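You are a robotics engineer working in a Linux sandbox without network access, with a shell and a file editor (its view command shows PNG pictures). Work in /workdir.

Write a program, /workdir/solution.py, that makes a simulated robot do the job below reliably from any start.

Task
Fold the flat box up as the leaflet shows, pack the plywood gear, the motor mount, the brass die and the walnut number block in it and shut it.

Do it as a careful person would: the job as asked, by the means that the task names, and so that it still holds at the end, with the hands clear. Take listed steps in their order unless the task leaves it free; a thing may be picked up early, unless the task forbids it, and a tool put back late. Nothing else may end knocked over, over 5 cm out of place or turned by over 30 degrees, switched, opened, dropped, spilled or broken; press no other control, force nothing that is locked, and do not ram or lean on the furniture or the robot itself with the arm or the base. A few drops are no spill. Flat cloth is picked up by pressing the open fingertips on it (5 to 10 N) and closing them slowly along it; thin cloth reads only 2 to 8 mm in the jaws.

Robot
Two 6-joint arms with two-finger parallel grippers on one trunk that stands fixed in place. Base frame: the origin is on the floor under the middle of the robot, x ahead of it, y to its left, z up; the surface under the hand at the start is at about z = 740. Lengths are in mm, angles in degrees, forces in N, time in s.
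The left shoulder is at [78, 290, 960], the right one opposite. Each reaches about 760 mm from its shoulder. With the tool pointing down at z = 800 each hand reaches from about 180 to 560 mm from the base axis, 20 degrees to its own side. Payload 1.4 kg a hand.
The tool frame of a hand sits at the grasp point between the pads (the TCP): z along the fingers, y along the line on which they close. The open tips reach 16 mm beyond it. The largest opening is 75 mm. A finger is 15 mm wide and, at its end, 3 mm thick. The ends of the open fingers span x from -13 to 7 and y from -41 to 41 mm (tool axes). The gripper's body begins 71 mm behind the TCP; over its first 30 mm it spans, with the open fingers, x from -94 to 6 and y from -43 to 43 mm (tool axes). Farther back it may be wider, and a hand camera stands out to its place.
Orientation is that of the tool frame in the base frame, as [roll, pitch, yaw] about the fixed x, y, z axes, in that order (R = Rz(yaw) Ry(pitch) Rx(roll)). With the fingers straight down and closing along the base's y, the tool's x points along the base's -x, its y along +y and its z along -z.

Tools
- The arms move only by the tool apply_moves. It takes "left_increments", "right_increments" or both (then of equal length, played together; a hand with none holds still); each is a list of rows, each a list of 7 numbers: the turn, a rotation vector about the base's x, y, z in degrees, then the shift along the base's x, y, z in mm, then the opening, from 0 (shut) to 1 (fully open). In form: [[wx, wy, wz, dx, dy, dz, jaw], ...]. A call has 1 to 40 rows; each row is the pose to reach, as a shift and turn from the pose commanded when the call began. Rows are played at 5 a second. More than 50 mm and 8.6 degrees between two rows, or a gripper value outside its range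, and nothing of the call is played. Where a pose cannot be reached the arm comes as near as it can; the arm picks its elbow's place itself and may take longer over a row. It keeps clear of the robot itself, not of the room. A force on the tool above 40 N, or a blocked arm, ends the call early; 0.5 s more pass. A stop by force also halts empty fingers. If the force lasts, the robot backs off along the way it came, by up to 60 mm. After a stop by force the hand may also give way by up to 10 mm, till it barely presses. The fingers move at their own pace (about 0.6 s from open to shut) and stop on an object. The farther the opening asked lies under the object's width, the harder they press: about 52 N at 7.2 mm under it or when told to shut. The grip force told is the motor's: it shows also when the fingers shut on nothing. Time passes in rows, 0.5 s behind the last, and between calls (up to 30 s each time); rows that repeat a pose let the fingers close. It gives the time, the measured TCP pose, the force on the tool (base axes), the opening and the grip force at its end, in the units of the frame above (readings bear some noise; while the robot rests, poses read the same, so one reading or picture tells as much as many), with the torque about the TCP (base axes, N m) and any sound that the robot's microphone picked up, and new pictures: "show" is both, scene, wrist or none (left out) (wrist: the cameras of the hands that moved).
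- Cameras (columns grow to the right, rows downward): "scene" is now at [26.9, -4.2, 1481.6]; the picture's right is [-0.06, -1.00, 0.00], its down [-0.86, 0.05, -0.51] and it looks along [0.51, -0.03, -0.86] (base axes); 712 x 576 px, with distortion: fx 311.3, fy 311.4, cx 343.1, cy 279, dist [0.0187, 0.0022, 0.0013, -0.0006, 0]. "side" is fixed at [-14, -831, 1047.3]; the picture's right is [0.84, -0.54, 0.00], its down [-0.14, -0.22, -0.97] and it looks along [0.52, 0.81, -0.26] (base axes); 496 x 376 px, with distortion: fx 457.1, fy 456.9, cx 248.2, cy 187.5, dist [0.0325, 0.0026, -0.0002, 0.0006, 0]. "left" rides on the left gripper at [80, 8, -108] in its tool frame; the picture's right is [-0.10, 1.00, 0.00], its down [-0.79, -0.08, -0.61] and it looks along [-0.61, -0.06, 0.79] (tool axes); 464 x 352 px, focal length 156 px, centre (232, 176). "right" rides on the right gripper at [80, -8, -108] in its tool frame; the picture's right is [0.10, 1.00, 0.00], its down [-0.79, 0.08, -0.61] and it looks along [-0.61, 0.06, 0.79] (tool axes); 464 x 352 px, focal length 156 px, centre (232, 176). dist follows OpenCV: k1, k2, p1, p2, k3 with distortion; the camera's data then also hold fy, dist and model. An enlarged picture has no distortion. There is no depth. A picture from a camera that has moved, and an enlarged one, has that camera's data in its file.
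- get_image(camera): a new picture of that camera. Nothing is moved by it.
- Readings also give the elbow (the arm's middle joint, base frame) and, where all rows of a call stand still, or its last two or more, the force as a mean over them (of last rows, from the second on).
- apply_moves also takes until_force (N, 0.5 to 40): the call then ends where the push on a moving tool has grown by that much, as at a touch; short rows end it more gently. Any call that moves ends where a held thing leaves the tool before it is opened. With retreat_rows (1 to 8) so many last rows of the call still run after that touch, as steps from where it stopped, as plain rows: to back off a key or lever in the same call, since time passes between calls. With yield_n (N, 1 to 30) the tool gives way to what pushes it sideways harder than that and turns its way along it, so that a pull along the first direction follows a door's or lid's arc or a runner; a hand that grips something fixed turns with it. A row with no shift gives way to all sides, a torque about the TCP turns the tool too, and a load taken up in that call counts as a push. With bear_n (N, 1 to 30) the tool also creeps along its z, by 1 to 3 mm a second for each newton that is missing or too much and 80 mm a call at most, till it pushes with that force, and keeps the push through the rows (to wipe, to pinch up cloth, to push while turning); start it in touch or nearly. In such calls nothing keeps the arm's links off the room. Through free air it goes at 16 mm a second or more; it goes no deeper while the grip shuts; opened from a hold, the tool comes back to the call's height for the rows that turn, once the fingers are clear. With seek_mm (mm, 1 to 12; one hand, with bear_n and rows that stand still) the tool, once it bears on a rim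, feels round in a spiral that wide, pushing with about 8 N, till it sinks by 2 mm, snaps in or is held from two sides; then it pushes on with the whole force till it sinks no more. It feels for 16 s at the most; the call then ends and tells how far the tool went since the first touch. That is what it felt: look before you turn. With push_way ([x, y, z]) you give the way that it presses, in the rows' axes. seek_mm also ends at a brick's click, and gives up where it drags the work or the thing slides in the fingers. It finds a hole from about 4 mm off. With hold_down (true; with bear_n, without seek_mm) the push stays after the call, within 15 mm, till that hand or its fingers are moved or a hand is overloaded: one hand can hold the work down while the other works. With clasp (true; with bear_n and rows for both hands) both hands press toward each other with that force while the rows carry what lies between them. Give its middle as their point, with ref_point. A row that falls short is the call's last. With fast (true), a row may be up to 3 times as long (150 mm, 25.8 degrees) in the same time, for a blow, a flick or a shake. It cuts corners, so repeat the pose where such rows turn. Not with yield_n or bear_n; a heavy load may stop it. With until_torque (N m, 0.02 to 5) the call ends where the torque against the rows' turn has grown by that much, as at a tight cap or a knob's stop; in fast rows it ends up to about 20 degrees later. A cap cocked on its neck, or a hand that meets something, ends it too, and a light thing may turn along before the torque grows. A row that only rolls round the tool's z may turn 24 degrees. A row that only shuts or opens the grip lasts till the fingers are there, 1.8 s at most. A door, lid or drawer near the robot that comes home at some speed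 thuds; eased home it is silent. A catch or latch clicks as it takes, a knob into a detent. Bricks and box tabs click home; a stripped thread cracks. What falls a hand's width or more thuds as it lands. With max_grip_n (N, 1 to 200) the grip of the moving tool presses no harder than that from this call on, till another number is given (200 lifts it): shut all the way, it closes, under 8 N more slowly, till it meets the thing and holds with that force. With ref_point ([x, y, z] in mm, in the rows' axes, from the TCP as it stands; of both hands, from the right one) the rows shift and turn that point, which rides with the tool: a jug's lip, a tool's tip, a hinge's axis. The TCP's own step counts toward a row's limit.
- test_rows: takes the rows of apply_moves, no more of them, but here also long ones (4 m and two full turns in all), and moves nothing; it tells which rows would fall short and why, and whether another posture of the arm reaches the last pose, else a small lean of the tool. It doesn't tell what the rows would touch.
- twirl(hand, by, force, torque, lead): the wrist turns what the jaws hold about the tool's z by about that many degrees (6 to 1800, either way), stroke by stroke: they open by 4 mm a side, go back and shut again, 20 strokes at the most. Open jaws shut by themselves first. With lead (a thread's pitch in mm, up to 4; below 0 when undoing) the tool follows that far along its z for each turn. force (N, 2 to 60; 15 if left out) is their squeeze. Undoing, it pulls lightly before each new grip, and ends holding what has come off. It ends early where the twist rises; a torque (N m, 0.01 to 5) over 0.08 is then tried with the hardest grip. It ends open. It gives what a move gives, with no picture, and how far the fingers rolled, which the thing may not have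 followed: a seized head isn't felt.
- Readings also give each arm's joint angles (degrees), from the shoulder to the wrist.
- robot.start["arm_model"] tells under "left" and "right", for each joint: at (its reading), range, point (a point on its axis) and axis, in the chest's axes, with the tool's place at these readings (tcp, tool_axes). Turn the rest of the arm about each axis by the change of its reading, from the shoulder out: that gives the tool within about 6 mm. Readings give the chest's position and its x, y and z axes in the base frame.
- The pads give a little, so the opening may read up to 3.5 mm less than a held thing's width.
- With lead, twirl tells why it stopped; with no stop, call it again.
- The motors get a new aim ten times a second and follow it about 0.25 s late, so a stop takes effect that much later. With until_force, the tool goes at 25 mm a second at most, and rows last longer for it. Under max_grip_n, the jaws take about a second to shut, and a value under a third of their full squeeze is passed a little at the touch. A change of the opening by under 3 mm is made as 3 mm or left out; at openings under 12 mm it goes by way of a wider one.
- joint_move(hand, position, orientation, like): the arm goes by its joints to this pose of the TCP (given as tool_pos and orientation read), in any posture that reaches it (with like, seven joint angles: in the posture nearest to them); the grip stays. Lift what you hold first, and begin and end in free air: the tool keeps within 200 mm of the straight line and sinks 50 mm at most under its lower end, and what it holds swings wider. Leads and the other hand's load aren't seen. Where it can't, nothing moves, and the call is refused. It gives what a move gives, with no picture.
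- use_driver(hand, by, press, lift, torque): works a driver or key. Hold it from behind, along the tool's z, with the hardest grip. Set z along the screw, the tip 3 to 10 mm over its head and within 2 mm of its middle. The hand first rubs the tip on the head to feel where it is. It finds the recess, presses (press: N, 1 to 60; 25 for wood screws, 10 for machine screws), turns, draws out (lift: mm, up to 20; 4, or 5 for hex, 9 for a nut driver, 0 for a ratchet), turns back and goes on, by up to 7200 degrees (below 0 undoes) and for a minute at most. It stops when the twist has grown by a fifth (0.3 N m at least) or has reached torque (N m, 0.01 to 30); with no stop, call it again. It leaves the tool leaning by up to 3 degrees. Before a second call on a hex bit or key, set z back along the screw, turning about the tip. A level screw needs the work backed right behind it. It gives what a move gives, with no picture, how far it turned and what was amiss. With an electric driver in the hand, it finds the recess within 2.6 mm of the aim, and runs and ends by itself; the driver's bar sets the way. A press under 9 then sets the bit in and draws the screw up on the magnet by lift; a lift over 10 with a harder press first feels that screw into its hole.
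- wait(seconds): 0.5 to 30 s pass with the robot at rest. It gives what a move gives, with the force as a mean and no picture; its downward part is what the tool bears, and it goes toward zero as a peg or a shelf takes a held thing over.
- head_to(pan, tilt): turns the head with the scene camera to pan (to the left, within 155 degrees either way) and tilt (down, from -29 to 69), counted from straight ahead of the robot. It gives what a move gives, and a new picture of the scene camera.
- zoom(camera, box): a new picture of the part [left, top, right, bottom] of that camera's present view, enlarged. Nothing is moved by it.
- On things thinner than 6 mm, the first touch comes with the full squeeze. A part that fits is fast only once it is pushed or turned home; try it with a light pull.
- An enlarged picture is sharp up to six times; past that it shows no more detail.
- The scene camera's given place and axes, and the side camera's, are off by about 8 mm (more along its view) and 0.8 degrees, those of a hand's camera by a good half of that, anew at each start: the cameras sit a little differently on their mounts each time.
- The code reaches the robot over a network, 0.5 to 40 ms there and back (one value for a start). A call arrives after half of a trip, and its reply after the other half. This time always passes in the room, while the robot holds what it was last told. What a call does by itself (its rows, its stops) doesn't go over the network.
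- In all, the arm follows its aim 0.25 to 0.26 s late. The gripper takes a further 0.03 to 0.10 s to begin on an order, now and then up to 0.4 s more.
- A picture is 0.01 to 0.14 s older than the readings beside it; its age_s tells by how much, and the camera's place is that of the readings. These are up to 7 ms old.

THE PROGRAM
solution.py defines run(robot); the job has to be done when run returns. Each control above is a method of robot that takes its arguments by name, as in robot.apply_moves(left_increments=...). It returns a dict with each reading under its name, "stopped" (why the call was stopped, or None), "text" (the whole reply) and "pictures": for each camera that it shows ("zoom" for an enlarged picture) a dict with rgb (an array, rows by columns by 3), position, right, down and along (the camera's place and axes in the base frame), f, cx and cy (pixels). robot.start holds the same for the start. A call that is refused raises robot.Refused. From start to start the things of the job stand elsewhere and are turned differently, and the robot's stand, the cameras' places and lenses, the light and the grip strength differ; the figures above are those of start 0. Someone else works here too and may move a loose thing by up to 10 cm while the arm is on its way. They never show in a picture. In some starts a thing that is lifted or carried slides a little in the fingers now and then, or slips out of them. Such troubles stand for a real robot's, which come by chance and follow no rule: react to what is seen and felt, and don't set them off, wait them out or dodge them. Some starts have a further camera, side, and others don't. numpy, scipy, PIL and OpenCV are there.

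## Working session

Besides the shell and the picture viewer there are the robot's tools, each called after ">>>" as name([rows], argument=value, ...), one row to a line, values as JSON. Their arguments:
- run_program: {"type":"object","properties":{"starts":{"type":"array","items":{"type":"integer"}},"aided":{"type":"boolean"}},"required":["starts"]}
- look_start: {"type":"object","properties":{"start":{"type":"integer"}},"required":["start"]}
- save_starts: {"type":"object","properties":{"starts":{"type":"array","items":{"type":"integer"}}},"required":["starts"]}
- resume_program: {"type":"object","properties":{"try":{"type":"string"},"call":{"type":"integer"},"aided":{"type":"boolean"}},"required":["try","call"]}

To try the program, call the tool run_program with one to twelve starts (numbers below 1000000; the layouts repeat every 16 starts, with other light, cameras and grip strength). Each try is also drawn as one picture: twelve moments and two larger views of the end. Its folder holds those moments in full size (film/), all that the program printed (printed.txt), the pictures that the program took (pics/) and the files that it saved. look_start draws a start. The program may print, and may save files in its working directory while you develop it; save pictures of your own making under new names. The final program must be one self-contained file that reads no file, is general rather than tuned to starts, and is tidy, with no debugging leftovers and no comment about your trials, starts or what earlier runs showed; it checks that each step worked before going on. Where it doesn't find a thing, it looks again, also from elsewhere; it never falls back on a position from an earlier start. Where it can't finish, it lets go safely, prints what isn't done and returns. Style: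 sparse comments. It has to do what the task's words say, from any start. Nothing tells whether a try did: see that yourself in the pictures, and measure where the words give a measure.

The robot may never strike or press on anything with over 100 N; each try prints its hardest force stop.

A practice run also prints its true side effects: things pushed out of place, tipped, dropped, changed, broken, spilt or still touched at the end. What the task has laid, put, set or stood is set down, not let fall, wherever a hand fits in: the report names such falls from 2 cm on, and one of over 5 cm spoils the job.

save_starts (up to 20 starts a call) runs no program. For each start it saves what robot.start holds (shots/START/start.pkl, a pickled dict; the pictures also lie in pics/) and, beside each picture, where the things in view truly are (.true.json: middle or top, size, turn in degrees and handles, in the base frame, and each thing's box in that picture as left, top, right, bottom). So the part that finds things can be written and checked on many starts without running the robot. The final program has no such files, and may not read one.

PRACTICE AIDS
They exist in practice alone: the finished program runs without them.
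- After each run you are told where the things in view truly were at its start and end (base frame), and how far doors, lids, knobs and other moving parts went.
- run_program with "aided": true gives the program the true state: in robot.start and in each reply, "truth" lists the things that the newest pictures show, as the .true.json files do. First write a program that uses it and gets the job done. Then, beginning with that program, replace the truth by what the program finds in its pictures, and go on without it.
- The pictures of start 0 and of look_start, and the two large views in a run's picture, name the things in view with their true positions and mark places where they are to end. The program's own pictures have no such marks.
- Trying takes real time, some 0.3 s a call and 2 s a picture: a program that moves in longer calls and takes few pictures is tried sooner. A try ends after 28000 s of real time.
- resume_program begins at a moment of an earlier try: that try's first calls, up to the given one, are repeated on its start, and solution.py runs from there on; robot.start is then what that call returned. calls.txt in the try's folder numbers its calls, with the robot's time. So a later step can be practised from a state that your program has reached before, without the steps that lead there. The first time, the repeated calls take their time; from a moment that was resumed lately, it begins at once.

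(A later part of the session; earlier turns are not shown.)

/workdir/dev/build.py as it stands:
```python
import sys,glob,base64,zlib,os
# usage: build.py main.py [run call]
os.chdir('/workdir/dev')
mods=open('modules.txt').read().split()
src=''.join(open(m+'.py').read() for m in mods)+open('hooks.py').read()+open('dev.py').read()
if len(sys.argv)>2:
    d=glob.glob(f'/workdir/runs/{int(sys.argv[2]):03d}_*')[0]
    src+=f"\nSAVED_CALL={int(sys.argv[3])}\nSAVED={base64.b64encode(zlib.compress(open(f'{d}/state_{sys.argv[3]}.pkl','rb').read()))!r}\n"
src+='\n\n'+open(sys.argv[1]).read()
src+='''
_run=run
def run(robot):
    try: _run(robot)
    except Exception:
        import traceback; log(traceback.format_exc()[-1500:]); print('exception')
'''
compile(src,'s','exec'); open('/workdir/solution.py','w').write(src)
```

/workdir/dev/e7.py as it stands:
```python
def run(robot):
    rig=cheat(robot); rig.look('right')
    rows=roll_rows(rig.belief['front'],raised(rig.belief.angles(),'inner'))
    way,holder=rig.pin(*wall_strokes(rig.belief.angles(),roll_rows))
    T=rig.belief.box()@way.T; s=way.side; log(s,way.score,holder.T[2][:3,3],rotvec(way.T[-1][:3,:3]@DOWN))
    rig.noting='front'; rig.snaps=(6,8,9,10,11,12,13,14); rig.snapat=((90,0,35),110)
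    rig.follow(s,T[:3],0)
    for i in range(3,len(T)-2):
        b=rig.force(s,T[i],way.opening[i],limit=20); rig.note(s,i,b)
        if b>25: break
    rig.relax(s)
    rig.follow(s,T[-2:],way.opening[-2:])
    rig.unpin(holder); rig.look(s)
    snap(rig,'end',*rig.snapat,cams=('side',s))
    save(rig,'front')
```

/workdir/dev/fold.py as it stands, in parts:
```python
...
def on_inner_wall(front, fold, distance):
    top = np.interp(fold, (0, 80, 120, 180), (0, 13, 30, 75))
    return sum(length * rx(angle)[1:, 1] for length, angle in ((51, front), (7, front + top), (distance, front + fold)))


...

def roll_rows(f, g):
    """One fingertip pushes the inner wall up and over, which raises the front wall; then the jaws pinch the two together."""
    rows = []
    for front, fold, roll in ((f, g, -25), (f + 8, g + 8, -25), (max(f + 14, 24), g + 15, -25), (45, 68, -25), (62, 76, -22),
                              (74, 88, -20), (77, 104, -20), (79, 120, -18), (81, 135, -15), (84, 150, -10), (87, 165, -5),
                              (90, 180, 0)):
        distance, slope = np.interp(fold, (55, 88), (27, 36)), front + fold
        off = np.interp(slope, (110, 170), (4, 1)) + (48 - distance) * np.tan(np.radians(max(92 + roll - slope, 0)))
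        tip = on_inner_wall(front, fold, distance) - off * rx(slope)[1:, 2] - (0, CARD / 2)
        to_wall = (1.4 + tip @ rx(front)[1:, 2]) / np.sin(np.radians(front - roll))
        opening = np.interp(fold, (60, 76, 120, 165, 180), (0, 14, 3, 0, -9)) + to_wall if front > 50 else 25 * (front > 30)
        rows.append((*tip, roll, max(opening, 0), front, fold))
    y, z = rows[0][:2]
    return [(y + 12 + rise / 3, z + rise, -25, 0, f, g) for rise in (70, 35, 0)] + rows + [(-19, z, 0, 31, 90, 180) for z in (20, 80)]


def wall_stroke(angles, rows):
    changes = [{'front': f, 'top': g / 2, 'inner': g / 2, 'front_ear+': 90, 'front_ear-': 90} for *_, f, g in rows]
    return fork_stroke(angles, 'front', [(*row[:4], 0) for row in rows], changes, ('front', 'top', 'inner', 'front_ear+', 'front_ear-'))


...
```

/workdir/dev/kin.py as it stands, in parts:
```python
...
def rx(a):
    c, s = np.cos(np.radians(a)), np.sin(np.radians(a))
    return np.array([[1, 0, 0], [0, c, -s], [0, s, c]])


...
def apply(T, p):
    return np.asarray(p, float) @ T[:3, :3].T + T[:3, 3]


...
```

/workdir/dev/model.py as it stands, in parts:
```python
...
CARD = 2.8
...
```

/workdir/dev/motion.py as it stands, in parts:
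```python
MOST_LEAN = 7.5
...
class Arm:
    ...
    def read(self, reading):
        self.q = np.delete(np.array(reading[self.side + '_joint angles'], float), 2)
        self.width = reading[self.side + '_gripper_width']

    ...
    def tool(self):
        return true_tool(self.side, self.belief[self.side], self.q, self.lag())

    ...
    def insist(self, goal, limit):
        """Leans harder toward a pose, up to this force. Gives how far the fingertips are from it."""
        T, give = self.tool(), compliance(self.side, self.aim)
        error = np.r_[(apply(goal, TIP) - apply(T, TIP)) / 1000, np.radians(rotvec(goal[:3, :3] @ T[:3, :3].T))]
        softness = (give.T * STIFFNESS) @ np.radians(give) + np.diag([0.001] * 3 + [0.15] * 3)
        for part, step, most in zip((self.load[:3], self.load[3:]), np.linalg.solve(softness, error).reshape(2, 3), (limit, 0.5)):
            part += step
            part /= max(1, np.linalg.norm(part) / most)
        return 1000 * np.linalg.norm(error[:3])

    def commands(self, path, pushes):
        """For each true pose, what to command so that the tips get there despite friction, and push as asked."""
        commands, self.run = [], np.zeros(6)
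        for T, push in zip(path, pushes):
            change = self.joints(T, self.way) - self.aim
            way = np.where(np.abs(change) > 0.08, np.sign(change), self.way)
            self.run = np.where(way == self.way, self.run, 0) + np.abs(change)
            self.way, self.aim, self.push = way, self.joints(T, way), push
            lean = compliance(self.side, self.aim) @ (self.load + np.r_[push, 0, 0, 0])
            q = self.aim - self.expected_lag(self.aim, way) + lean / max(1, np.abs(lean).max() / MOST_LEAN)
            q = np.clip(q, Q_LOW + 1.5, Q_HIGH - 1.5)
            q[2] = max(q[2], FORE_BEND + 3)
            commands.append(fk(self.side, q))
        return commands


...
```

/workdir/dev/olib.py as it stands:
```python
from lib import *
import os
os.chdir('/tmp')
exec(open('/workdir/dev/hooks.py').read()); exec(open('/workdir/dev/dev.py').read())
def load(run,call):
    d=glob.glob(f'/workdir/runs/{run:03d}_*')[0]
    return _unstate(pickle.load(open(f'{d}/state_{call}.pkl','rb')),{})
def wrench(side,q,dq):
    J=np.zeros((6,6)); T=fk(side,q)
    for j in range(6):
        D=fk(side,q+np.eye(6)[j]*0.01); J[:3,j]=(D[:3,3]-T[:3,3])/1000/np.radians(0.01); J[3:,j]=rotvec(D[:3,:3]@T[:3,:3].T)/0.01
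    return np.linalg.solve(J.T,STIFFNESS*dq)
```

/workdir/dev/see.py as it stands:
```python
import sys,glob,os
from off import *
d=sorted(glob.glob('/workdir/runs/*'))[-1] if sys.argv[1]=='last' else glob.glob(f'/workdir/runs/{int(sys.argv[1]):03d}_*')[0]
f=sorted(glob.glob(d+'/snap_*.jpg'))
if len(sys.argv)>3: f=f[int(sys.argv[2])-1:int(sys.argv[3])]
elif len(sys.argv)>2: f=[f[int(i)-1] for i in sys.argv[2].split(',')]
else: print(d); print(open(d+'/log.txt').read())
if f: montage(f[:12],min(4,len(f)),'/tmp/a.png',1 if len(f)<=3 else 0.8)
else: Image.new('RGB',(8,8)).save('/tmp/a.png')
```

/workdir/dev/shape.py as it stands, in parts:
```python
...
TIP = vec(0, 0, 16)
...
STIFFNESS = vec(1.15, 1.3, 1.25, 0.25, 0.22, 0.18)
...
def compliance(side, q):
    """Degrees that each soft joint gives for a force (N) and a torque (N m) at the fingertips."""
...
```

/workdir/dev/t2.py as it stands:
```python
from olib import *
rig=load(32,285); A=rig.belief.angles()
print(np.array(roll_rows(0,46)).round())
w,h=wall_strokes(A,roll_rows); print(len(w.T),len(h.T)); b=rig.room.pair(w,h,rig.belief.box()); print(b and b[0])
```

View /tmp/a.png

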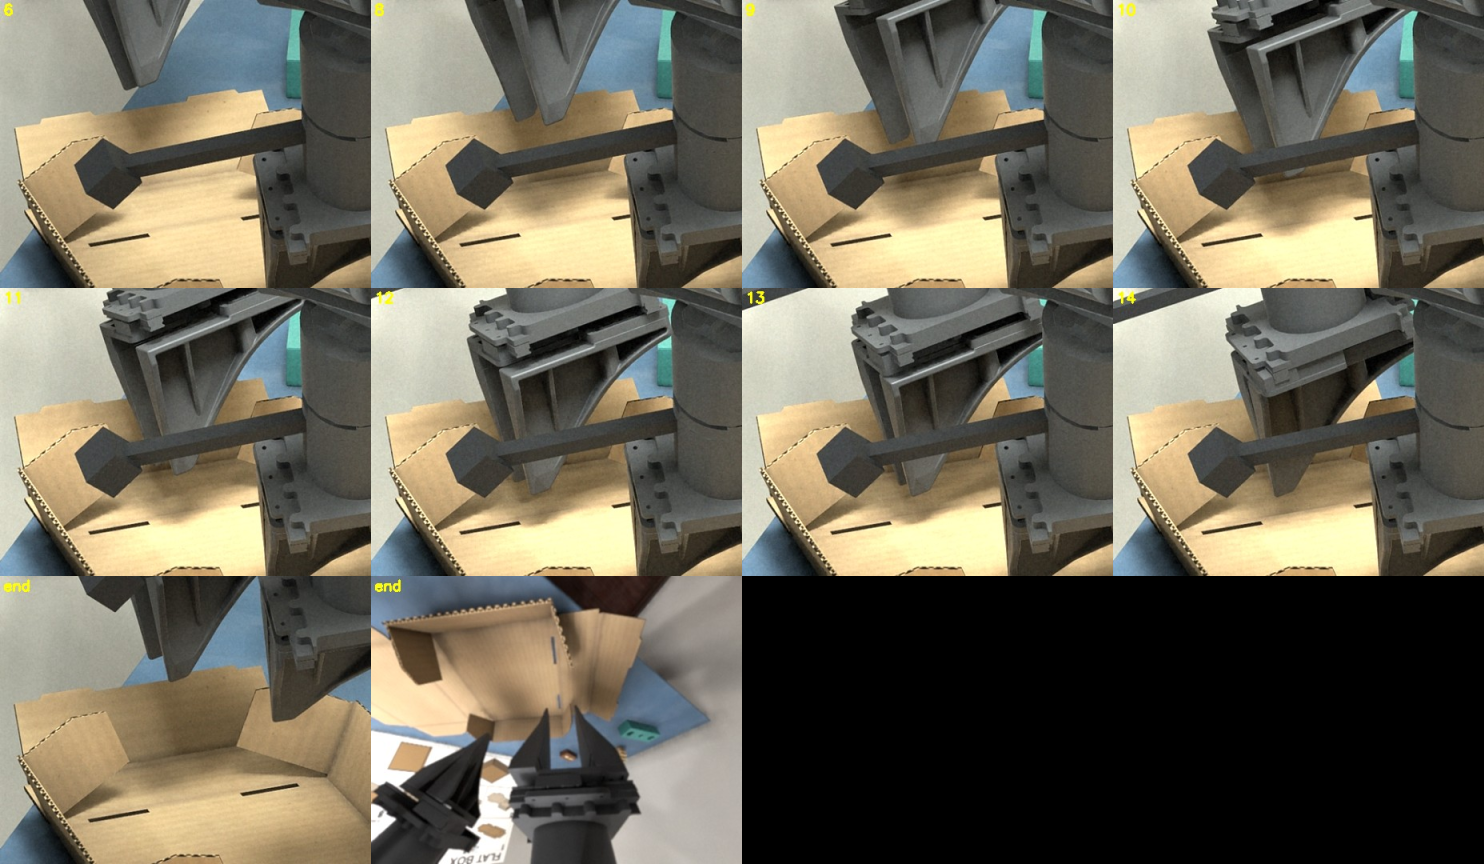

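```bash
cd /workdir/dev; python3 - <<'E'
s=open('fold.py').read()
old=s[s.index("    for front, fold, roll in ((f, g, -25)"):s.index("        distance, slope =")]
s=s.replace(old,'''    for front, fold, roll in ((f, g, -25), ((f + 60) / 2, (g + 66) / 2, -25), (60, 66, -25), (70, 78, -22), (75, 90, -20),
                              (77, 104, -20), (79, 120, -18), (81, 135, -15), (84, 150, -10), (87, 165, -5), (90, 180, 0)):
''')
s=s.replace("if front > 50 else 25 * (front > 30)","if front >= 60 else 25")
s=s.replace("-25, 0, f, g) for rise in (70, 35, 0)]","-25, 25, f, g) for rise in (60, 30, 0)]")
s=s.replace("np.interp(fold, (55, 88), (27, 36))","np.interp(fold, (55, 100), (27, 36))")
open('fold.py','w').write(s)
s=open('motion.py').read()
old=s[s.index("        T, give = self.tool()"):s.index("    def commands")]
s=s.replace(old,'''        give = compliance(self.side, self.aim)[:, :3]
        error = apply(goal, TIP) - apply(self.tool(), TIP)
        distance = np.linalg.norm(error)
        softness = 1000 * (give.T * STIFFNESS) @ np.radians(give) + 0.7 * np.eye(3)
        self.load[:3] += np.linalg.solve(softness, error) * max(1 - 1.5 / distance, 0)
        self.load /= max(1, np.linalg.norm(self.load) / limit, np.abs(give @ self.load[:3]).max() / MOST_LEAN)
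        return distance

''')
open('motion.py','w').write(s)
E
sed -i 's/rig.snaps=([0-9,]*)/rig.snaps=(6,7,8,9,10,11,12,13)/' e7.py; python3 build.py e7.py 35 297; sed -i 's/load(32,285)/load(35,297)/; s/roll_rows(0,46)/roll_rows(29,46)/' t2.py; python3 t2.py
```

```text
[[ 93. 113. -25.  25.  29.  46.]
 [ 83.  83. -25.  25.  29.  46.]
 [ 73.  53. -25.  25.  29.  46.]
 [ 61.  53. -25.  25.  29.  46.]
 [ 40.  67. -25.  25.  44.  56.]
 [ 13.  75. -25.  33.  60.  66.]
 [ -7.  72. -22.  46.  70.  78.]
 [-20.  65. -20.  48.  75.  90.]
 [-26.  56. -20.  46.  77. 104.]
 [-27.  45. -18.  40.  79. 120.]
 [-25.  35. -15.  34.  81. 135.]
 [-22.  26. -10.  27.  84. 150.]
 [-16.  19.  -5.  18.  87. 165.]
 [ -8.  15.   0.   0.  90. 180.]
 [-19.  20.   0.  31.  90. 180.]
 [-19.  80.   0.  31.  90. 180.]]
40 288
17.078547217632494
```

>>> resume_program(try="035_start14", call=297, aided=true)

```text
start 14: the program ran to its end; ended at 528 s after 50 calls; force stops 0; side effects: parts box inner is still touched; picture: runs/039_start14/film.png
truly, at the start (base frame, mm): flat box middle [325.0, -154.0, 741.0], turned 123.0 degrees; plywood gear middle [702.0, 155.0, 749.0], turned 101.0 degrees; flat box inside top [324.0, -155.0, 743.0], turned 123.0 degrees; motor mount middle [558.0, -33.0, 748.0], turned 109.0 degrees; brass die middle [504.0, 60.0, 748.0], turned 18.0 degrees; walnut number block middle [713.0, -9.0, 749.0], turned 27.0 degrees; flat box right side middle [264.0, -60.0, 741.0], turned to -0.0 degrees (shut 90.0, open 0.0); flat box back wall middle [236.0, -213.0, 741.0], turned to -0.0 degrees (shut 90.0, open 0.0); flat box front wall middle [415.0, -96.0, 741.0], turned to -0.0 degrees (shut 90.0, open 0.0); flat box right back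 ear middle [175.0, -119.0, 741.0], turned to 0.0 degrees (shut 90.0, open 0.0); flat box right front ear middle [354.0, -2.0, 741.0], turned to -0.0 degrees (shut 90.0, open 0.0); flat box left side middle [387.0, -248.0, 741.0], turned to 0.0 degrees (shut 90.0, open 0.0); flat box wall top middle [439.0, -80.0, 741.0], turned to -0.0 degrees (shut 90.0, open 0.0); flat box inner wall middle [463.0, -64.0, 741.0], turned to -0.0 degrees (shut 90.0, open 0.0); flat box left back ear middle [297.0, -306.0, 741.0], turned to 0.0 degrees (shut 90.0, open 0.0); flat box left front ear middle [477.0, -189.0, 741.0], turned to -0.0 degrees (shut 90.0, open 0.0)
truly, at the end (base frame, mm): flat box middle [392.0, -84.0, 741.0], turned 171.0 degrees; plywood gear middle [701.0, 121.0, 765.0], turned 148.0 degrees; flat box inside top [392.0, -86.0, 743.0], turned 171.0 degrees; motor mount middle [596.0, -128.0, 748.0], turned 90.0 degrees; brass die middle [614.0, 34.0, 748.0], turned 0.0 degrees; walnut number block middle [684.0, -36.0, 749.0], turned 27.0 degrees; flat box inner wall middle [404.0, -9.0, 816.0], turned to 50.9 degrees (shut 90.0, open 0.0); flat box wall top middle [407.0, 8.0, 795.0], turned to 5.6 degrees (shut 90.0, open 0.0); flat box front wall middle [406.0, 2.0, 767.0], turned to 77.3 degrees (shut 90.0, open 0.0); flat box right front ear middle [340.0, 6.0, 774.0], turned to 85.2 degrees (shut 90.0, open 0.0); flat box left back ear middle [445.0, -182.0, 773.0], turned to 69.2 degrees (shut 90.0, open 0.0); flat box left front ear middle [469.0, -15.0, 774.0], turned to 85.5 degrees (shut 90.0, open 0.0); flat box left side middle [485.0, -99.0, 766.0], turned to 74.3 degrees (shut 90.0, open 0.0); flat box right back ear middle [312.0, -158.0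, 774.0], turned to 75.1 degrees (shut 90.0, open 0.0); flat box back wall middle [376.0, -190.0, 741.0], turned to 0.0 degrees (shut 90.0, open 0.0); flat box right side middle [300.0, -69.0, 766.0], turned to 73.4 degrees (shut 90.0, open 0.0)
truly, parts that move: flat box right side turns from 90 (shut) to 0 (open) degrees: -0 at the start, -0 to 77.6 on the way, 73.4 at the end; flat box back wall turns from 90 (shut) to 0 (open) degrees: -0 at the start, -0 to 0.2 on the way, 0 at the end; flat box front wall turns from 90 (shut) to 0 (open) degrees: -0 at the start, -0.4 to 96.5 on the way, 77.3 at the end; flat box right back ear turns from 90 (shut) to 0 (open) degrees: 0 at the start, 0 to 75.2 on the way, 75.1 at the end; flat box right front ear turns from 90 (shut) to 0 (open) degrees: -0 at the start, -0 to 126.5 on the way, 85.2 at the end; flat box left side turns from 90 (shut) to 0 (open) degrees: 0 at the start, 0 to 77.8 on the way, 74.3 at the end; flat box wall top turns from 90 (shut) to 0 (open) degrees: -0 at the start, -0 to 10.5 on the way, 5.6 at the end; flat box inner wall turns from 90 (shut) to 0 (open) degrees: -0 at the start, -0 to 77.6 on the way, 50.9 at the end
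```

```bash
cd /workdir/dev; python3 see.py last | tail -n +4
```

```text
   look 496.2 box 393,-80,741 81 t0 back_ear-=70.5 side-=69.2
left 11.021260242152668 [-34.4 -12.5  17.7] [ -9.4  -9.4 -89.6]
  3 behind 4 tips [61. 57.] [84. 46.] w 25.2 grip 0.0 push [-0. -0. -0.] [0. 0. 0.]
   *  box 393,-80,741 81 t0 
  4 behind 6 tips [45. 67.] [68. 57.] w 25.2 grip 0.0 push [-1. -1.  1.] [0. 0. 0.]
   *  box 393,-80,741 81 t0 front=42.7 inner=45.5
  5 behind 2 tips [15. 78.] [45. 65.] w 32.6 grip 0.0 push [-1. -2.  0.] [0. 0. 0.]
   *  box 393,-80,741 81 t0 front=57.3 inner=58.1 front_ear-=75.2 top=7.6
  6 behind 6 tips [-10.  79.] [32. 61.] w 46.2 grip 0.1 push [-0. -1. -0.] [0. 0. 0.]
   [1] 6 side: box 393,-80,741 81 t0 front=70.0 inner=64.7 front_ear-=81.3 front_ear+=80.6 top=9.0
  7 behind 6 tips [-21.  73.] [23. 57.] w 46.2 grip 0.1 push [ 0. -2. -2.] [0. 0. 0.]
   [2] 7 side: box 393,-80,741 81 t0 front=75.9 inner=70.3 back_ear-=69.6 front_ear-=86.1 front_ear+=88.9 top=10.3
  8 behind 13 tips [-36.  66.] [ 8. 49.] w 46.6 grip 1.2 push [ 2.  2. -8.] [0. 0. 0.]
   [3] 8 side: box 393,-80,741 81 t0 front=89.4 inner=69.3 front_ear-=106.9 side-=71.1 front_ear+=110.1 side+=69.2
  9 behind 16 tips [-39.  59.] [-1. 44.] w 40.1 grip 5.2 push [  2.   5. -12.] [0. 0. 0.]
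   [4] 9 side: box 393,-80,741 81 t0 front=96.0 inner=71.0 front_ear-=118.2 side-=74.4 front_ear+=121.9 side+=73.0 top=9.0
  10 behind 20 tips [-35.  57.] [-1. 45.] w 35.7 grip 7.6 push [  4.   3. -18.] [0. 0. 0.]
   [5] 10 side: box 393,-80,741 81 t0 inner=72.2 front_ear-=120.3 side-=75.6 front_ear+=123.8 side+=74.6 top=10.2
  11 behind 23 tips [-30.  51.] [-2. 44.] w 28.6 grip 10.5 push [  4.   0. -20.] [0. 0. 0.]
   [6] 11 side: box 393,-80,741 81 t0 inner=73.9 front_ear-=122.3 side-=76.5 front_ear+=125.1 side+=76.1
  12 behind 29 tips [-27.  50.] [-4. 46.] w 24.1 grip 32.7 push [  4.  -1. -20.] [0. 0. 0.]
   [7] 12 side: box 393,-80,741 81 t0 inner=77.6 front_ear-=123.9 side-=77.8 front_ear+=126.5 side+=77.6 top=9.0
   look 527.5 box 392,-84,741 81 t0 front=77.4 inner=50.9 front_ear-=85.5 side-=74.3 front_ear+=85.3 side+=73.4 top=5.6
   [8] end side: box 392,-84,741 81 t0 
   [9] end left: box 392,-84,741 81 t0 
== front: call 347 t 527.5 wall 94
```

View /tmp/a.png

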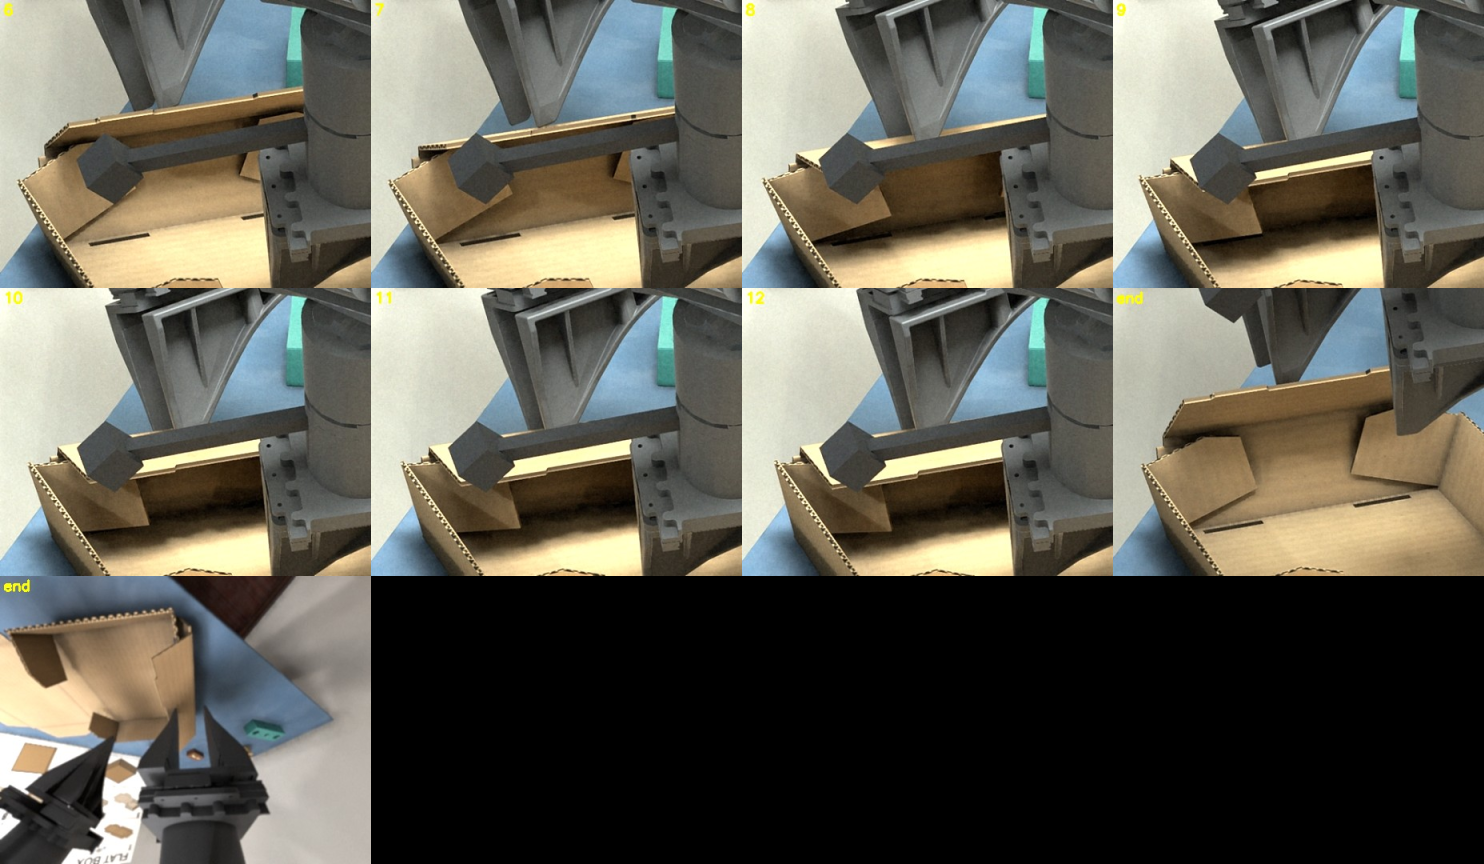

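```bash
cd /workdir/dev; python3 - <<'E'
s=open('fold.py').read()
a=s.index('def roll_rows'); b=s.index('def wall_stroke(')
s=s[:a]+'''def roll_rows(f, g):
    """One fingertip folds the inner wall over the ears and draws the front wall up; then the jaws pinch the two together."""
    rows = []
    for front, fold, roll, opening in ((f, g, -25, 40), (f + 10, g + 12, -25, 50), (46, 72, -25, 56), (48, 86, -25, 56),
                                       (50, 100, -25, 56), (54, 114, -25, 52), (63, 122, -22, 47), (73, 129, -20, 42),
                                       (81, 141, -15, 33), (86, 160, -7, 20), (90, 180, 0, 0)):
        slope = front + fold
        tip = on_inner_wall(front, fold, np.interp(fold, (55, 90), (30, 36)))
        tip = tip - np.interp(slope, (110, 170), (4, 1)) * rx(slope)[1:, 2] - (0, CARD / 2)
        rows.append((*tip, roll, opening, front, fold))
    y, z = rows[0][:2]
    return [(y + 12 + rise / 3, z + rise, -25, 40, f, g) for rise in (60, 30, 0)] + rows + [(-19, z, 0, 31, 90, 180) for z in (20, 80)]


'''+s[b:]
open('fold.py','w').write(s)
E
sed -i 's/rig.snaps=([0-9,]*)/rig.snaps=(6,7,8,9,10,11,12,13)/' e7.py; python3 build.py e7.py 35 297; python3 t2.py
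```

```text
[[ 94. 115. -25.  40.  29.  46.]
 [ 84.  85. -25.  40.  29.  46.]
 [ 74.  55. -25.  40.  29.  46.]
 [ 62.  55. -25.  40.  29.  46.]
 [ 45.  67. -25.  50.  39.  58.]
 [ 27.  72. -25.  56.  46.  72.]
 [ 15.  70. -25.  56.  48.  86.]
 [  5.  64. -25.  56.  50. 100.]
 [ -4.  55. -25.  52.  54. 114.]
 [-13.  49. -22.  47.  63. 122.]
 [-21.  41. -20.  42.  73. 129.]
 [-24.  31. -15.  33.  81. 141.]
 [-18.  21.  -7.  20.  86. 160.]
 [ -8.  15.   0.   0.  90. 180.]
 [-19.  20.   0.  31.  90. 180.]
 [-19.  80.   0.  31.  90. 180.]]
40 341
12.144884417115536
```

>>> resume_program(try="035_start14", call=297, aided=true)

```text
start 14: the program ran to its end; ended at 526 s after 49 calls; force stops 0; side effects: parts box inner is still touched; picture: runs/040_start14/film.png
truly, at the start (base frame, mm): flat box middle [325.0, -154.0, 741.0], turned 123.0 degrees; plywood gear middle [702.0, 155.0, 749.0], turned 101.0 degrees; flat box inside top [324.0, -155.0, 743.0], turned 123.0 degrees; motor mount middle [558.0, -33.0, 748.0], turned 109.0 degrees; brass die middle [504.0, 60.0, 748.0], turned 18.0 degrees; walnut number block middle [713.0, -9.0, 749.0], turned 27.0 degrees; flat box right side middle [264.0, -60.0, 741.0], turned to -0.0 degrees (shut 90.0, open 0.0); flat box back wall middle [236.0, -213.0, 741.0], turned to -0.0 degrees (shut 90.0, open 0.0); flat box front wall middle [415.0, -96.0, 741.0], turned to -0.0 degrees (shut 90.0, open 0.0); flat box right back ear middle [175.0, -119.0, 741.0], turned to 0.0 degrees (shut 90.0, open 0.0); flat box right front ear middle [354.0, -2.0, 741.0], turned to -0.0 degrees (shut 90.0, open 0.0); flat box left side middle [387.0, -248.0, 741.0], turned to 0.0 degrees (shut 90.0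, open 0.0); flat box wall top middle [439.0, -80.0, 741.0], turned to -0.0 degrees (shut 90.0, open 0.0); flat box inner wall middle [463.0, -64.0, 741.0], turned to -0.0 degrees (shut 90.0, open 0.0); flat box left back ear middle [297.0, -306.0, 741.0], turned to 0.0 degrees (shut 90.0, open 0.0); flat box left front ear middle [477.0, -189.0, 741.0], turned to -0.0 degrees (shut 90.0, open 0.0)
truly, at the end (base frame, mm): flat box middle [393.0, -81.0, 741.0], turned 171.0 degrees; plywood gear middle [701.0, 121.0, 765.0], turned 148.0 degrees; flat box inside top [392.0, -83.0, 743.0], turned 171.0 degrees; motor mount middle [596.0, -128.0, 748.0], turned 90.0 degrees; brass die middle [614.0, 34.0, 748.0], turned 0.0 degrees; walnut number block middle [684.0, -36.0, 749.0], turned 27.0 degrees; flat box inner wall middle [405.0, -9.0, 816.0], turned to 52.0 degrees (shut 90.0, open 0.0); flat box wall top middle [408.0, 9.0, 795.0], turned to 5.9 degrees (shut 90.0, open 0.0); flat box front wall middle [407.0, 4.0, 767.0], turned to 79.0 degrees (shut 90.0, open 0.0); flat box right front ear middle [341.0, 9.0, 774.0], turned to 85.8 degrees (shut 90.0, open 0.0); flat box left back ear middle [445.0, -177.0, 774.0], turned to 74.8 degrees (shut 90.0, open 0.0); flat box left front ear middle [470.0, -13.0, 774.0], turned to 86.0 degrees (shut 90.0, open 0.0); flat box right back ear middle [312.0, -155.0, 774.0], turned to 75.2 degrees (shut 90.0, open 0.0); flat box back wall middle [375.0, -187.0, 741.0], turned to 0.0 degrees (shut 90.0, open 0.0); flat box left side middle [485.0, -96.0, 766.0], turned to 74.1 degrees (shut 90.0, open 0.0); flat box right side middle [300.0, -66.0, 766.0], turned to 73.1 degrees (shut 90.0, open 0.0)
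truly, parts that move: flat box right side turns from 90 (shut) to 0 (open) degrees: -0 at the start, -0 to 79.3 on the way, 73.1 at the end; flat box back wall turns from 90 (shut) to 0 (open) degrees: -0 at the start, -0 to 0.2 on the way, 0 at the end; flat box front wall turns from 90 (shut) to 0 (open) degrees: -0 at the start, -0 to 96.4 on the way, 79 at the end; flat box right back ear turns from 90 (shut) to 0 (open) degrees: 0 at the start, 0 to 75.2 on the way, 75.2 at the end; flat box right front ear turns from 90 (shut) to 0 (open) degrees: -0 at the start, -0 to 134.1 on the way, 85.8 at the end; flat box left side turns from 90 (shut) to 0 (open) degrees: 0 at the start, 0 to 79.2 on the way, 74.1 at the end; flat box wall top turns from 90 (shut) to 0 (open) degrees: -0 at the start, -0 to 12.2 on the way, 5.9 at the end; flat box inner wall turns from 90 (shut) to 0 (open) degrees: -0 at the start, -0 to 77.4 on the way, 52 at the end
```

```bash
cd /workdir/dev; python3 see.py last | tail -n +4
```

```text
   look 495.7 box 393,-80,741 81 t0 
left 7.6 [-48.7  -4.8  17.7] [-18.8 -18.8 -88.6]
  3 behind 2 tips [62. 60.] [98. 44.] w 39.8 grip 0.0 push [-0.  0. -0.] [0. 0. 0.]
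   *  box 393,-80,741 81 t0 
  4 behind 5 tips [49. 69.] [94. 48.] w 50.3 grip 0.0 push [-0. -0.  0.] [0. 0. 0.]
   *  box 393,-80,741 81 t0 front=38.5 inner=46.1
  5 behind 6 tips [34. 74.] [85. 51.] w 55.8 grip 0.0 push [-1. -1.  0.] [0. 0. 0.]
   *  box 393,-80,741 81 t0 front=48.2 inner=52.1 top=6.0
  6 behind 3 tips [17. 75.] [68. 52.] w 55.8 grip 0.0 push [-1. -2. -0.] [0. 0. 0.]
   [1] 6 side: box 393,-80,741 81 t0 front=55.5 inner=63.0 top=8.3
  7 behind 4 tips [ 6. 70.] [57. 47.] w 55.8 grip 0.0 push [-1. -2. -1.] [0. 0. 0.]
   [2] 7 side: box 393,-80,741 81 t0 front=59.3 inner=73.9 front_ear-=75.6 front_ear+=75.3 top=10.8
  8 behind 12 tips [-10.  68.] [36. 45.] w 52.0 grip 0.9 push [ 1.  0. -7.] [0. 0. 0.]
   [3] 8 side: box 393,-80,741 81 t0 front=72.0 inner=76.6 front_ear-=90.7 front_ear+=90.9
  9 behind 15 tips [-23.  62.] [19. 42.] w 46.9 grip 3.9 push [  1.   6. -11.] [0. 0. 0.]
   [4] 9 side: box 393,-80,741 81 t0 front=85.8 inner=75.6 front_ear-=112.6 side-=70.5 front_ear+=112.9 side+=70.3
  10 behind 15 tips [-32.  55.] [ 7. 37.] w 43.2 grip 5.2 push [  1.   8. -10.] [0. 0. 0.]
   [5] 10 side: box 393,-80,741 81 t0 front=95.5 front_ear-=129.6 side-=76.9 front_ear+=130.0 side+=76.8
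  11 behind 17 tips [-31.  50.] [ 0. 39.] w 33.7 grip 5.6 push [  4.   4. -19.] [0. 0. 0.]
   [6] 11 side: box 393,-80,741 81 t0 front_ear-=131.9 side-=78.3 front_ear+=132.3 side+=78.3 top=11.9
  12 behind 27 tips [-27.  51.] [-4. 47.] w 23.5 grip 16.6 push [  6.  -1. -19.] [0. 0. 0.]
   [7] 12 side: box 393,-80,741 81 t0 front=96.4 inner=76.6 front_ear-=133.6 side-=79.2 front_ear+=134.1 side+=79.3
   look 526.1 box 393,-81,741 81 t0 front=79.1 inner=52.0 front_ear-=86.0 side-=74.1 front_ear+=85.8 side+=73.1 top=5.9
   [8] end side: box 393,-81,741 81 t0 
   [9] end left: box 393,-81,741 81 t0 
== front: call 346 t 526.1 wall 61
```

View /tmp/a.png

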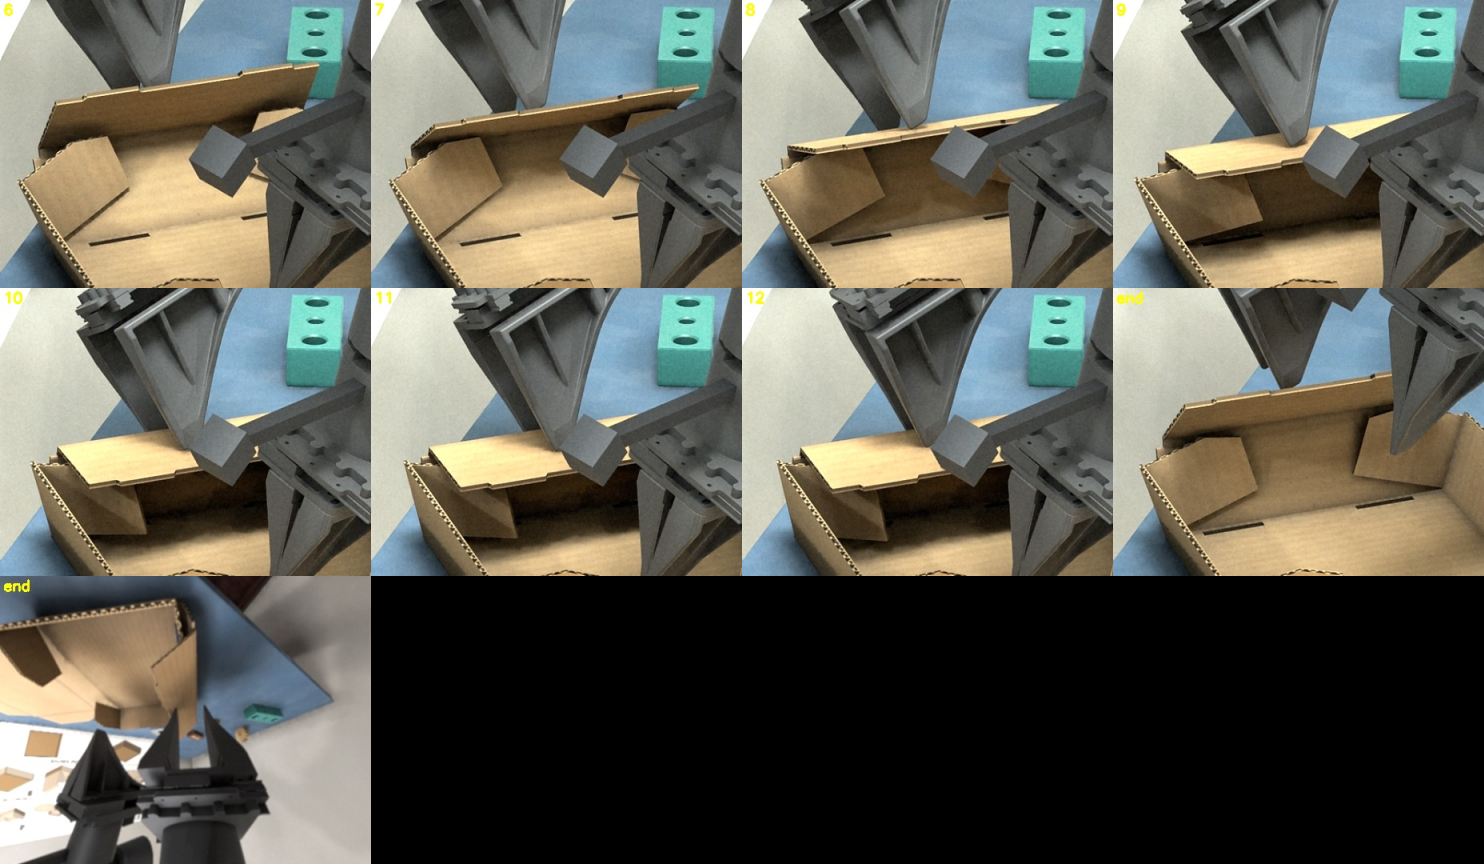

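```bash
cd /workdir/runs; for d in 0*; do n=$(awk '{if($4=="wait") printf "%.0f ", $2-p; p=$2}' $d/calls.txt); [ -n "$n" ] && echo "$d: $n"; done | head -20; grep -h -i "bent\|held\|hold" 02[5-9]*14/log.txt 030*/log.txt | cut -c1-170 | head -20; grep -h -A2 "bent" 030*/log.txt | cut -c1-170
```

```text
004_start11: 6 
009_start14: 11 
010_start14: 11 
026_start14: 30 30 10 30 
027_start14: 30 21 
029_start14: 4 10 
030_start14: 9 8 4 4 4 
031_start14: 9 8 4 4 4 4 
032_start14: 9 8 4 4 4 4 
033_start14: 9 8 4 4 4 4 
034_start14: 9 8 4 4 4 4 
035_start14: 9 8 4 4 4 4 2 
037_start14: 9 8 4 4 4 4 
038_start14: 9 8 4 4 4 4 
039_start14: 9 8 4 4 4 4 2 
040_start14: 9 8 4 4 4 4 2 
      held 30 tips [-58.4   1.3] [-4.7 26.8] grip 0.2 w 59.5 F [ 0.8  1.9 13.5] M [-3.7  0.5  0.9] 40.8
      held 10 tips [-51.4   0.1] [-22.8   1.4] grip 0.0 w 28.6 F [ 1.8  1.  14.9] M [-1.3  0.4 -1. ] 40.1
      held 30 tips [-40.5   1.3] [ 3.5 32.8] grip 0.1 w 54.1 F [ 1.1  1.5 14.4] M [-3.6  0.4  0.5] 98.3
      held 20 tips [-33.8   1.6] [-11.2   6.1] grip 3.3 w 23.1 F [-2.3  3.2 10.2] M [ 1.2 -0.3 -0.5] 102.6
      bent tips [-2.8 30.7] [ 7.8 39.3] grip 54.3 w 13.6 F [-0.4 -8.3 25.6] M [-6.5  2.9 -1.7] 75.4
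      bent tips [-6.6  3.1] [-5.   4.2] grip 55.6 w 2.0 F [-1.9 -3.7  9. ] M [-1.2 -1.8 -1.3] 124.2
      bent tips [-3.5  4.8] [-1.9  6. ] grip 55.3 w 2.0 F [-1.6 -4.1 10.8] M [-1.1  1.6 -0.8] 124.5
      bent tips [-4.   4.3] [-2.3  5.4] grip 54.7 w 2.0 F [ 2.4 -3.1  3.7] M [-0.8  2.1  1.9] 123.7
    way, holder = self.pin(*ear_strokes(self.belief.angles(), name))
    raise Trouble('no way to hold and fold')
<run_path>.Trouble: no way to hold and fold
      bent tips [-3.5  4.8] [-1.9  6. ] grip 55.3 w 2.0 F [-1.6 -4.1 10.8] M [-1.1  1.6 -0.8] 124.5
   look 163.6 box [317.0, -146.0, 741.0] 35.0 tilt 0 side-=73.3 front=0.5 side+=0.2
== side-: call 132 t 163.6 wall 41
--
      bent tips [-4.   4.3] [-2.3  5.4] grip 54.7 w 2.0 F [ 2.4 -3.1  3.7] M [-0.8  2.1  1.9] 123.7
   look 220.0 box [369.0, -190.0, 741.0] 47.0 tilt 0 side+=72.4 front_ear+=0.3 back_ear+=0.2 front=0.2 top=-0.1 side-=72.7
   [1] sides side: box [369.0, -190.0, 741.0] 47.0 tilt 0 side+=72.4 front_ear+=0.3 back_ear+=0.2 front=0.2 top=-0.1 side-=72.7awk: fatal: cannot open file `002_start14/calls.txt' for reading: No such file or directory
```

```bash
cd /workdir/runs; grep -h "held\|look\|bent" 026*/log.txt 027*/log.txt 029*/log.txt 009*/log.txt 010*/log.txt| cut -c1-190; grep -h "\* ear\|look" 031*/log.txt | cut -c1-200 | tail -22
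```

```text
   look 174.9 box [317.0, -145.0, 741.0] 34.0 tilt 0 side-=53.1 front=0.2 back=0.1 front_ear+=0.2
      held 30 tips [-58.4   1.3] [-4.7 26.8] grip 0.2 w 59.5 F [ 0.8  1.9 13.5] M [-3.7  0.5  0.9] 40.8
   look 212.1 box [318.0, -146.0, 741.0] 34.0 tilt 0 side-=40.8 front=0.2 side+=0.1 front_ear+=0.2
   look 242.6 box [318.0, -146.0, 741.0] 34.0 tilt 0 side-=40.8 front=0.2 side+=0.1 front_ear+=0.2
   look 242.6 box [318.0, -146.0, 741.0] 34.0 tilt 0 side-=40.8 front=0.2 side+=0.1 front_ear+=0.2
   look 249.8 box [320.0, -148.0, 741.0] 34.0 tilt 0 side-=40.7 front=0.1 side+=0.1 front_ear+=0.2
   look 249.8 box [320.0, -148.0, 741.0] 34.0 tilt 0 side-=40.7 front=0.1 side+=0.1 front_ear+=0.2
   look 258.0 box [322.0, -150.0, 741.0] 33.0 tilt 0 side-=40.6 front=0.1 side+=0.1 front_ear+=0.2
   look 258.0 box [322.0, -150.0, 741.0] 33.0 tilt 0 side-=40.6 front=0.1 side+=0.1 front_ear+=0.2
   look 267.1 box [324.0, -151.0, 741.0] 33.0 tilt 0 side-=40.3 front=0.1 side+=0.1 front_ear+=0.2
   look 267.1 box [324.0, -151.0, 741.0] 33.0 tilt 0 side-=40.3 front=0.1 side+=0.1 front_ear+=0.2
      held 10 tips [-51.4   0.1] [-22.8   1.4] grip 0.0 w 28.6 F [ 1.8  1.  14.9] M [-1.3  0.4 -1. ] 40.1
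   look 286.6 box [325.0, -153.0, 741.0] 33.0 tilt 0 side-=40.1 side+=0.2 front_ear+=0.2
   look 317.2 box [325.0, -153.0, 741.0] 33.0 tilt 0 side-=40.1 side+=0.2 front_ear+=0.2
   look 174.9 box [317.0, -145.0, 741.0] 34.0 tilt 0 side-=53.1 front=0.2 back=0.1 front_ear+=0.2
   look 183.8 box [316.0, -143.0, 741.0] 34.0 tilt 0 side-=53.1 front=0.2 side+=0.1 front_ear+=0.2
   look 183.8 box [316.0, -143.0, 741.0] 34.0 tilt 0 side-=53.1 front=0.2 side+=0.1 front_ear+=0.2
      held 30 tips [-40.5   1.3] [ 3.5 32.8] grip 0.1 w 54.1 F [ 1.1  1.5 14.4] M [-3.6  0.4  0.5] 98.3
   look 222.8 box [316.0, -142.0, 741.0] 34.0 tilt 0 side-=55.1 front=0.2 side+=0.1 front_ear+=0.2
   look 222.8 box [316.0, -142.0, 741.0] 34.0 tilt 0 side-=55.1 front=0.2 side+=0.1 front_ear+=0.2
   look 231.9 box [310.0, -137.0, 741.0] 35.0 tilt 0 side-=59.6 front=0.2 side+=0.2 front_ear+=0.2
   look 231.9 box [310.0, -137.0, 741.0] 35.0 tilt 0 side-=59.6 front=0.2 side+=0.2 front_ear+=0.2
   look 242.2 box [297.0, -124.0, 741.0] 37.0 tilt 0 side-=66.4 front=0.3 top=-0.1 side+=0.2 wing-=0.2
   look 242.2 box [297.0, -124.0, 741.0] 37.0 tilt 0 side-=66.4 front=0.3 top=-0.1 side+=0.2 wing-=0.2
   look 253.9 box [282.0, -107.0, 741.0] 39.0 tilt 0 side-=72.2 back_ear-=-1.3 front_ear-=-1.2 front=0.2 top=-0.1 side+=0.2 wing-=0.2
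   look 253.9 box [282.0, -107.0, 741.0] 39.0 tilt 0 side-=72.2 back_ear-=-1.3 front_ear-=-1.2 front=0.2 top=-0.1 side+=0.2 wing-=0.2
      held 20 tips [-33.8   1.6] [-11.2   6.1] grip 3.3 w 23.1 F [-2.3  3.2 10.2] M [ 1.2 -0.3 -0.5] 102.6
   look 286.0 box [267.0, -91.0, 741.0] 41.0 tilt 0 side-=75.2 front_ear-=-1.2 back_ear-=-1.2 front=0.3 top=-0.1 side+=0.2 wing-=0.2
   look 137.3 box [318.0, -145.0, 741.0] 34.0 tilt 0 side-=23.3 front=0.4
      bent tips [-2.8 30.7] [ 7.8 39.3] grip 54.3 w 13.6 F [-0.4 -8.3 25.6] M [-6.5  2.9 -1.7] 75.4
   look 149.2 box [302.0, -131.0, 742.0] 37.0 tilt 0 side-=26.2 back_ear-=0.1 front=0.8 wing-=1.4
   look 150.6 box [302.0, -131.0, 742.0] 37.0 tilt 0 side-=26.2 back_ear-=0.1 front=0.8 wing-=1.4
      bent tips [-6.6  3.1] [-5.   4.2] grip 55.6 w 2.0 F [-1.9 -3.7  9. ] M [-1.2 -1.8 -1.3] 124.2
   look 169.4 box [297.0, -132.0, 741.0] 39.0 tilt 0 side-=73.3 back_ear-=0.1 front=0.4 back=0.1 side+=0.1 wing-=1.3 lid=-0.1
   look 172.0 box [297.0, -132.0, 741.0] 39.0 tilt 0 side+=0.1 front_ear+=0.6 back_ear+=0.3 front=0.4 back=0.1 side-=73.3 back_ear-=0.1
   look 180.2 box [298.0, -133.0, 742.0] 39.0 tilt 0 side+=21.2 front_ear+=0.6 front=0.4 back_ear+=0.3 side-=73.3 back_ear-=0.1
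    side=rig.bend('side+',10); rig.look(side)
   look 288.9 box [367.0, -193.0, 741.0] 46.0 tilt 0 top=-0.1 front=0.1 side-=72.7 front_ear+=0.3 side+=72.3
   look 298.9 box [367.0, -193.0, 741.0] 46.0 tilt 0 top=-0.1 front=0.1 front_ear+=0.3 side-=72.7 side+=72.3
   look 306.0 box [367.0, -193.0, 741.0] 46.0 tilt 0 top=-0.1 front=0.1 side-=72.7 front_ear+=0.3 side+=72.3
   look 312.0 box [367.0, -193.0, 741.0] 46.0 tilt 0 top=-0.1 front=0.1 side-=72.7 front_ear+=0.3 side+=72.3
   look 314.9 box [367.0, -193.0, 741.0] 46.0 tilt 0 side+=72.3 back_ear+=0.2 front_ear+=0.3 front=0.1 top=-0.1 side-=72.7
   look 322.1 box [394.0, -90.0, 741.0] 79.0 tilt 0 side+=72.4 front_ear+=0.3 back_ear+=0.2 front=0.1 top=-0.1 side-=72.6
   look 330.9 box [394.0, -90.0, 741.0] 79.0 tilt 0 back_ear+=0.2 side+=72.4 side-=72.6 front=0.1 front_ear+=0.3
   look 337.5 box [394.0, -90.0, 741.0] 79.0 tilt 0 back=0.1 front_ear+=0.3 back_ear+=0.2 side+=72.4 side-=72.6 lid=-0.1 top=-0.1 front=0.1
   * ear box [394.0, -90.0, 741.0] 79.0 tilt 0 front_ear+=131.6 back=0.1 side+=69.4 front=0.1 top=-0.1 back_ear+=0.2 side-=72.6 lid=-0.1
   look 351.0 box [394.0, -90.0, 741.0] 79.0 tilt 0 front_ear+=74.4 front=0.1 top=-0.1 back=0.1 back_ear+=0.2 side-=72.6 side+=69.4
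   look 356.2 box [394.0, -90.0, 741.0] 79.0 tilt 0 front_ear+=74.4 front=0.1 back=0.1 top=-0.1 back_ear+=0.2 side+=69.4 side-=72.6
   look 361.2 box [394.0, -90.0, 741.0] 79.0 tilt 0 back=0.1 back_ear+=0.2 side+=69.4 side-=72.6 lid=-0.1 top=-0.1 front_ear+=74.4 front=0.1
   * ear box [394.0, -90.0, 741.0] 79.0 tilt 0 front_ear-=131.9 back=0.2 side-=65.9 front=0.1 back_ear+=0.2 top=-0.1 side+=69.4 front_ear+=74.4
   look 374.7 box [394.0, -90.0, 741.0] 79.0 tilt 0 front_ear-=74.4 front=0.1 back=0.1 top=-0.1 back_ear+=0.2 side+=69.4 side-=65.7 front_ear+=74.4
   look 387.4 box [394.0, -90.0, 741.0] 79.0 tilt 0 front_ear+=74.4 front=0.1 side+=69.4 front_ear-=74.4 top=-0.1 side-=65.7 back_ear+=0.2 back=0.1
   look 392.7 box [394.0, -90.0, 741.0] 79.0 tilt 0 front_ear+=74.4 front=0.1 top=-0.1 side+=69.4 front_ear-=74.4 wing-=0.3 side-=65.7 back=0.1
   * ear box [394.0, -90.0, 741.0] 79.0 tilt 0 back_ear-=133.5 front_ear+=74.4 front=0.1 side-=68.1 top=-0.1 back=0.1 side+=69.4 front_ear-=74.4 back_ear+=0.2
   look 406.6 box [394.0, -90.0, 741.0] 79.0 tilt 0 back_ear-=75.5 front_ear+=74.4 back=0.1 front=0.1 front_ear-=74.4 side+=69.4 top=-0.1 side-=68.0 lid=-0.1 wing-=0.3
   look 412.6 box [394.0, -90.0, 741.0] 79.0 tilt 0 back_ear-=75.5 front_ear-=74.4 front_ear+=74.4 front=0.1 back=0.1 top=-0.1 side-=68.0 side+=69.4 wing-=0.3
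   look 417.5 box [394.0, -90.0, 741.0] 79.0 tilt 0 front=0.1 front_ear-=74.4 front_ear+=74.4 top=-0.1 back_ear+=0.2 side-=68.0 side+=69.4
   * ear box [394.0, -90.0, 741.0] 79.0 tilt 0 back_ear+=133.1 front=0.1 side+=69.7 front_ear-=74.3 front_ear+=74.3 top=-0.1 side-=68.0 back_ear-=75.5
   look 431.0 box [394.0, -90.0, 742.0] 80.0 tilt 0 back_ear+=75.4 front_ear-=74.3 front_ear+=74.3 front=0.1 side-=68.0 top=-0.1 side+=67.9 back_ear-=75.5
```

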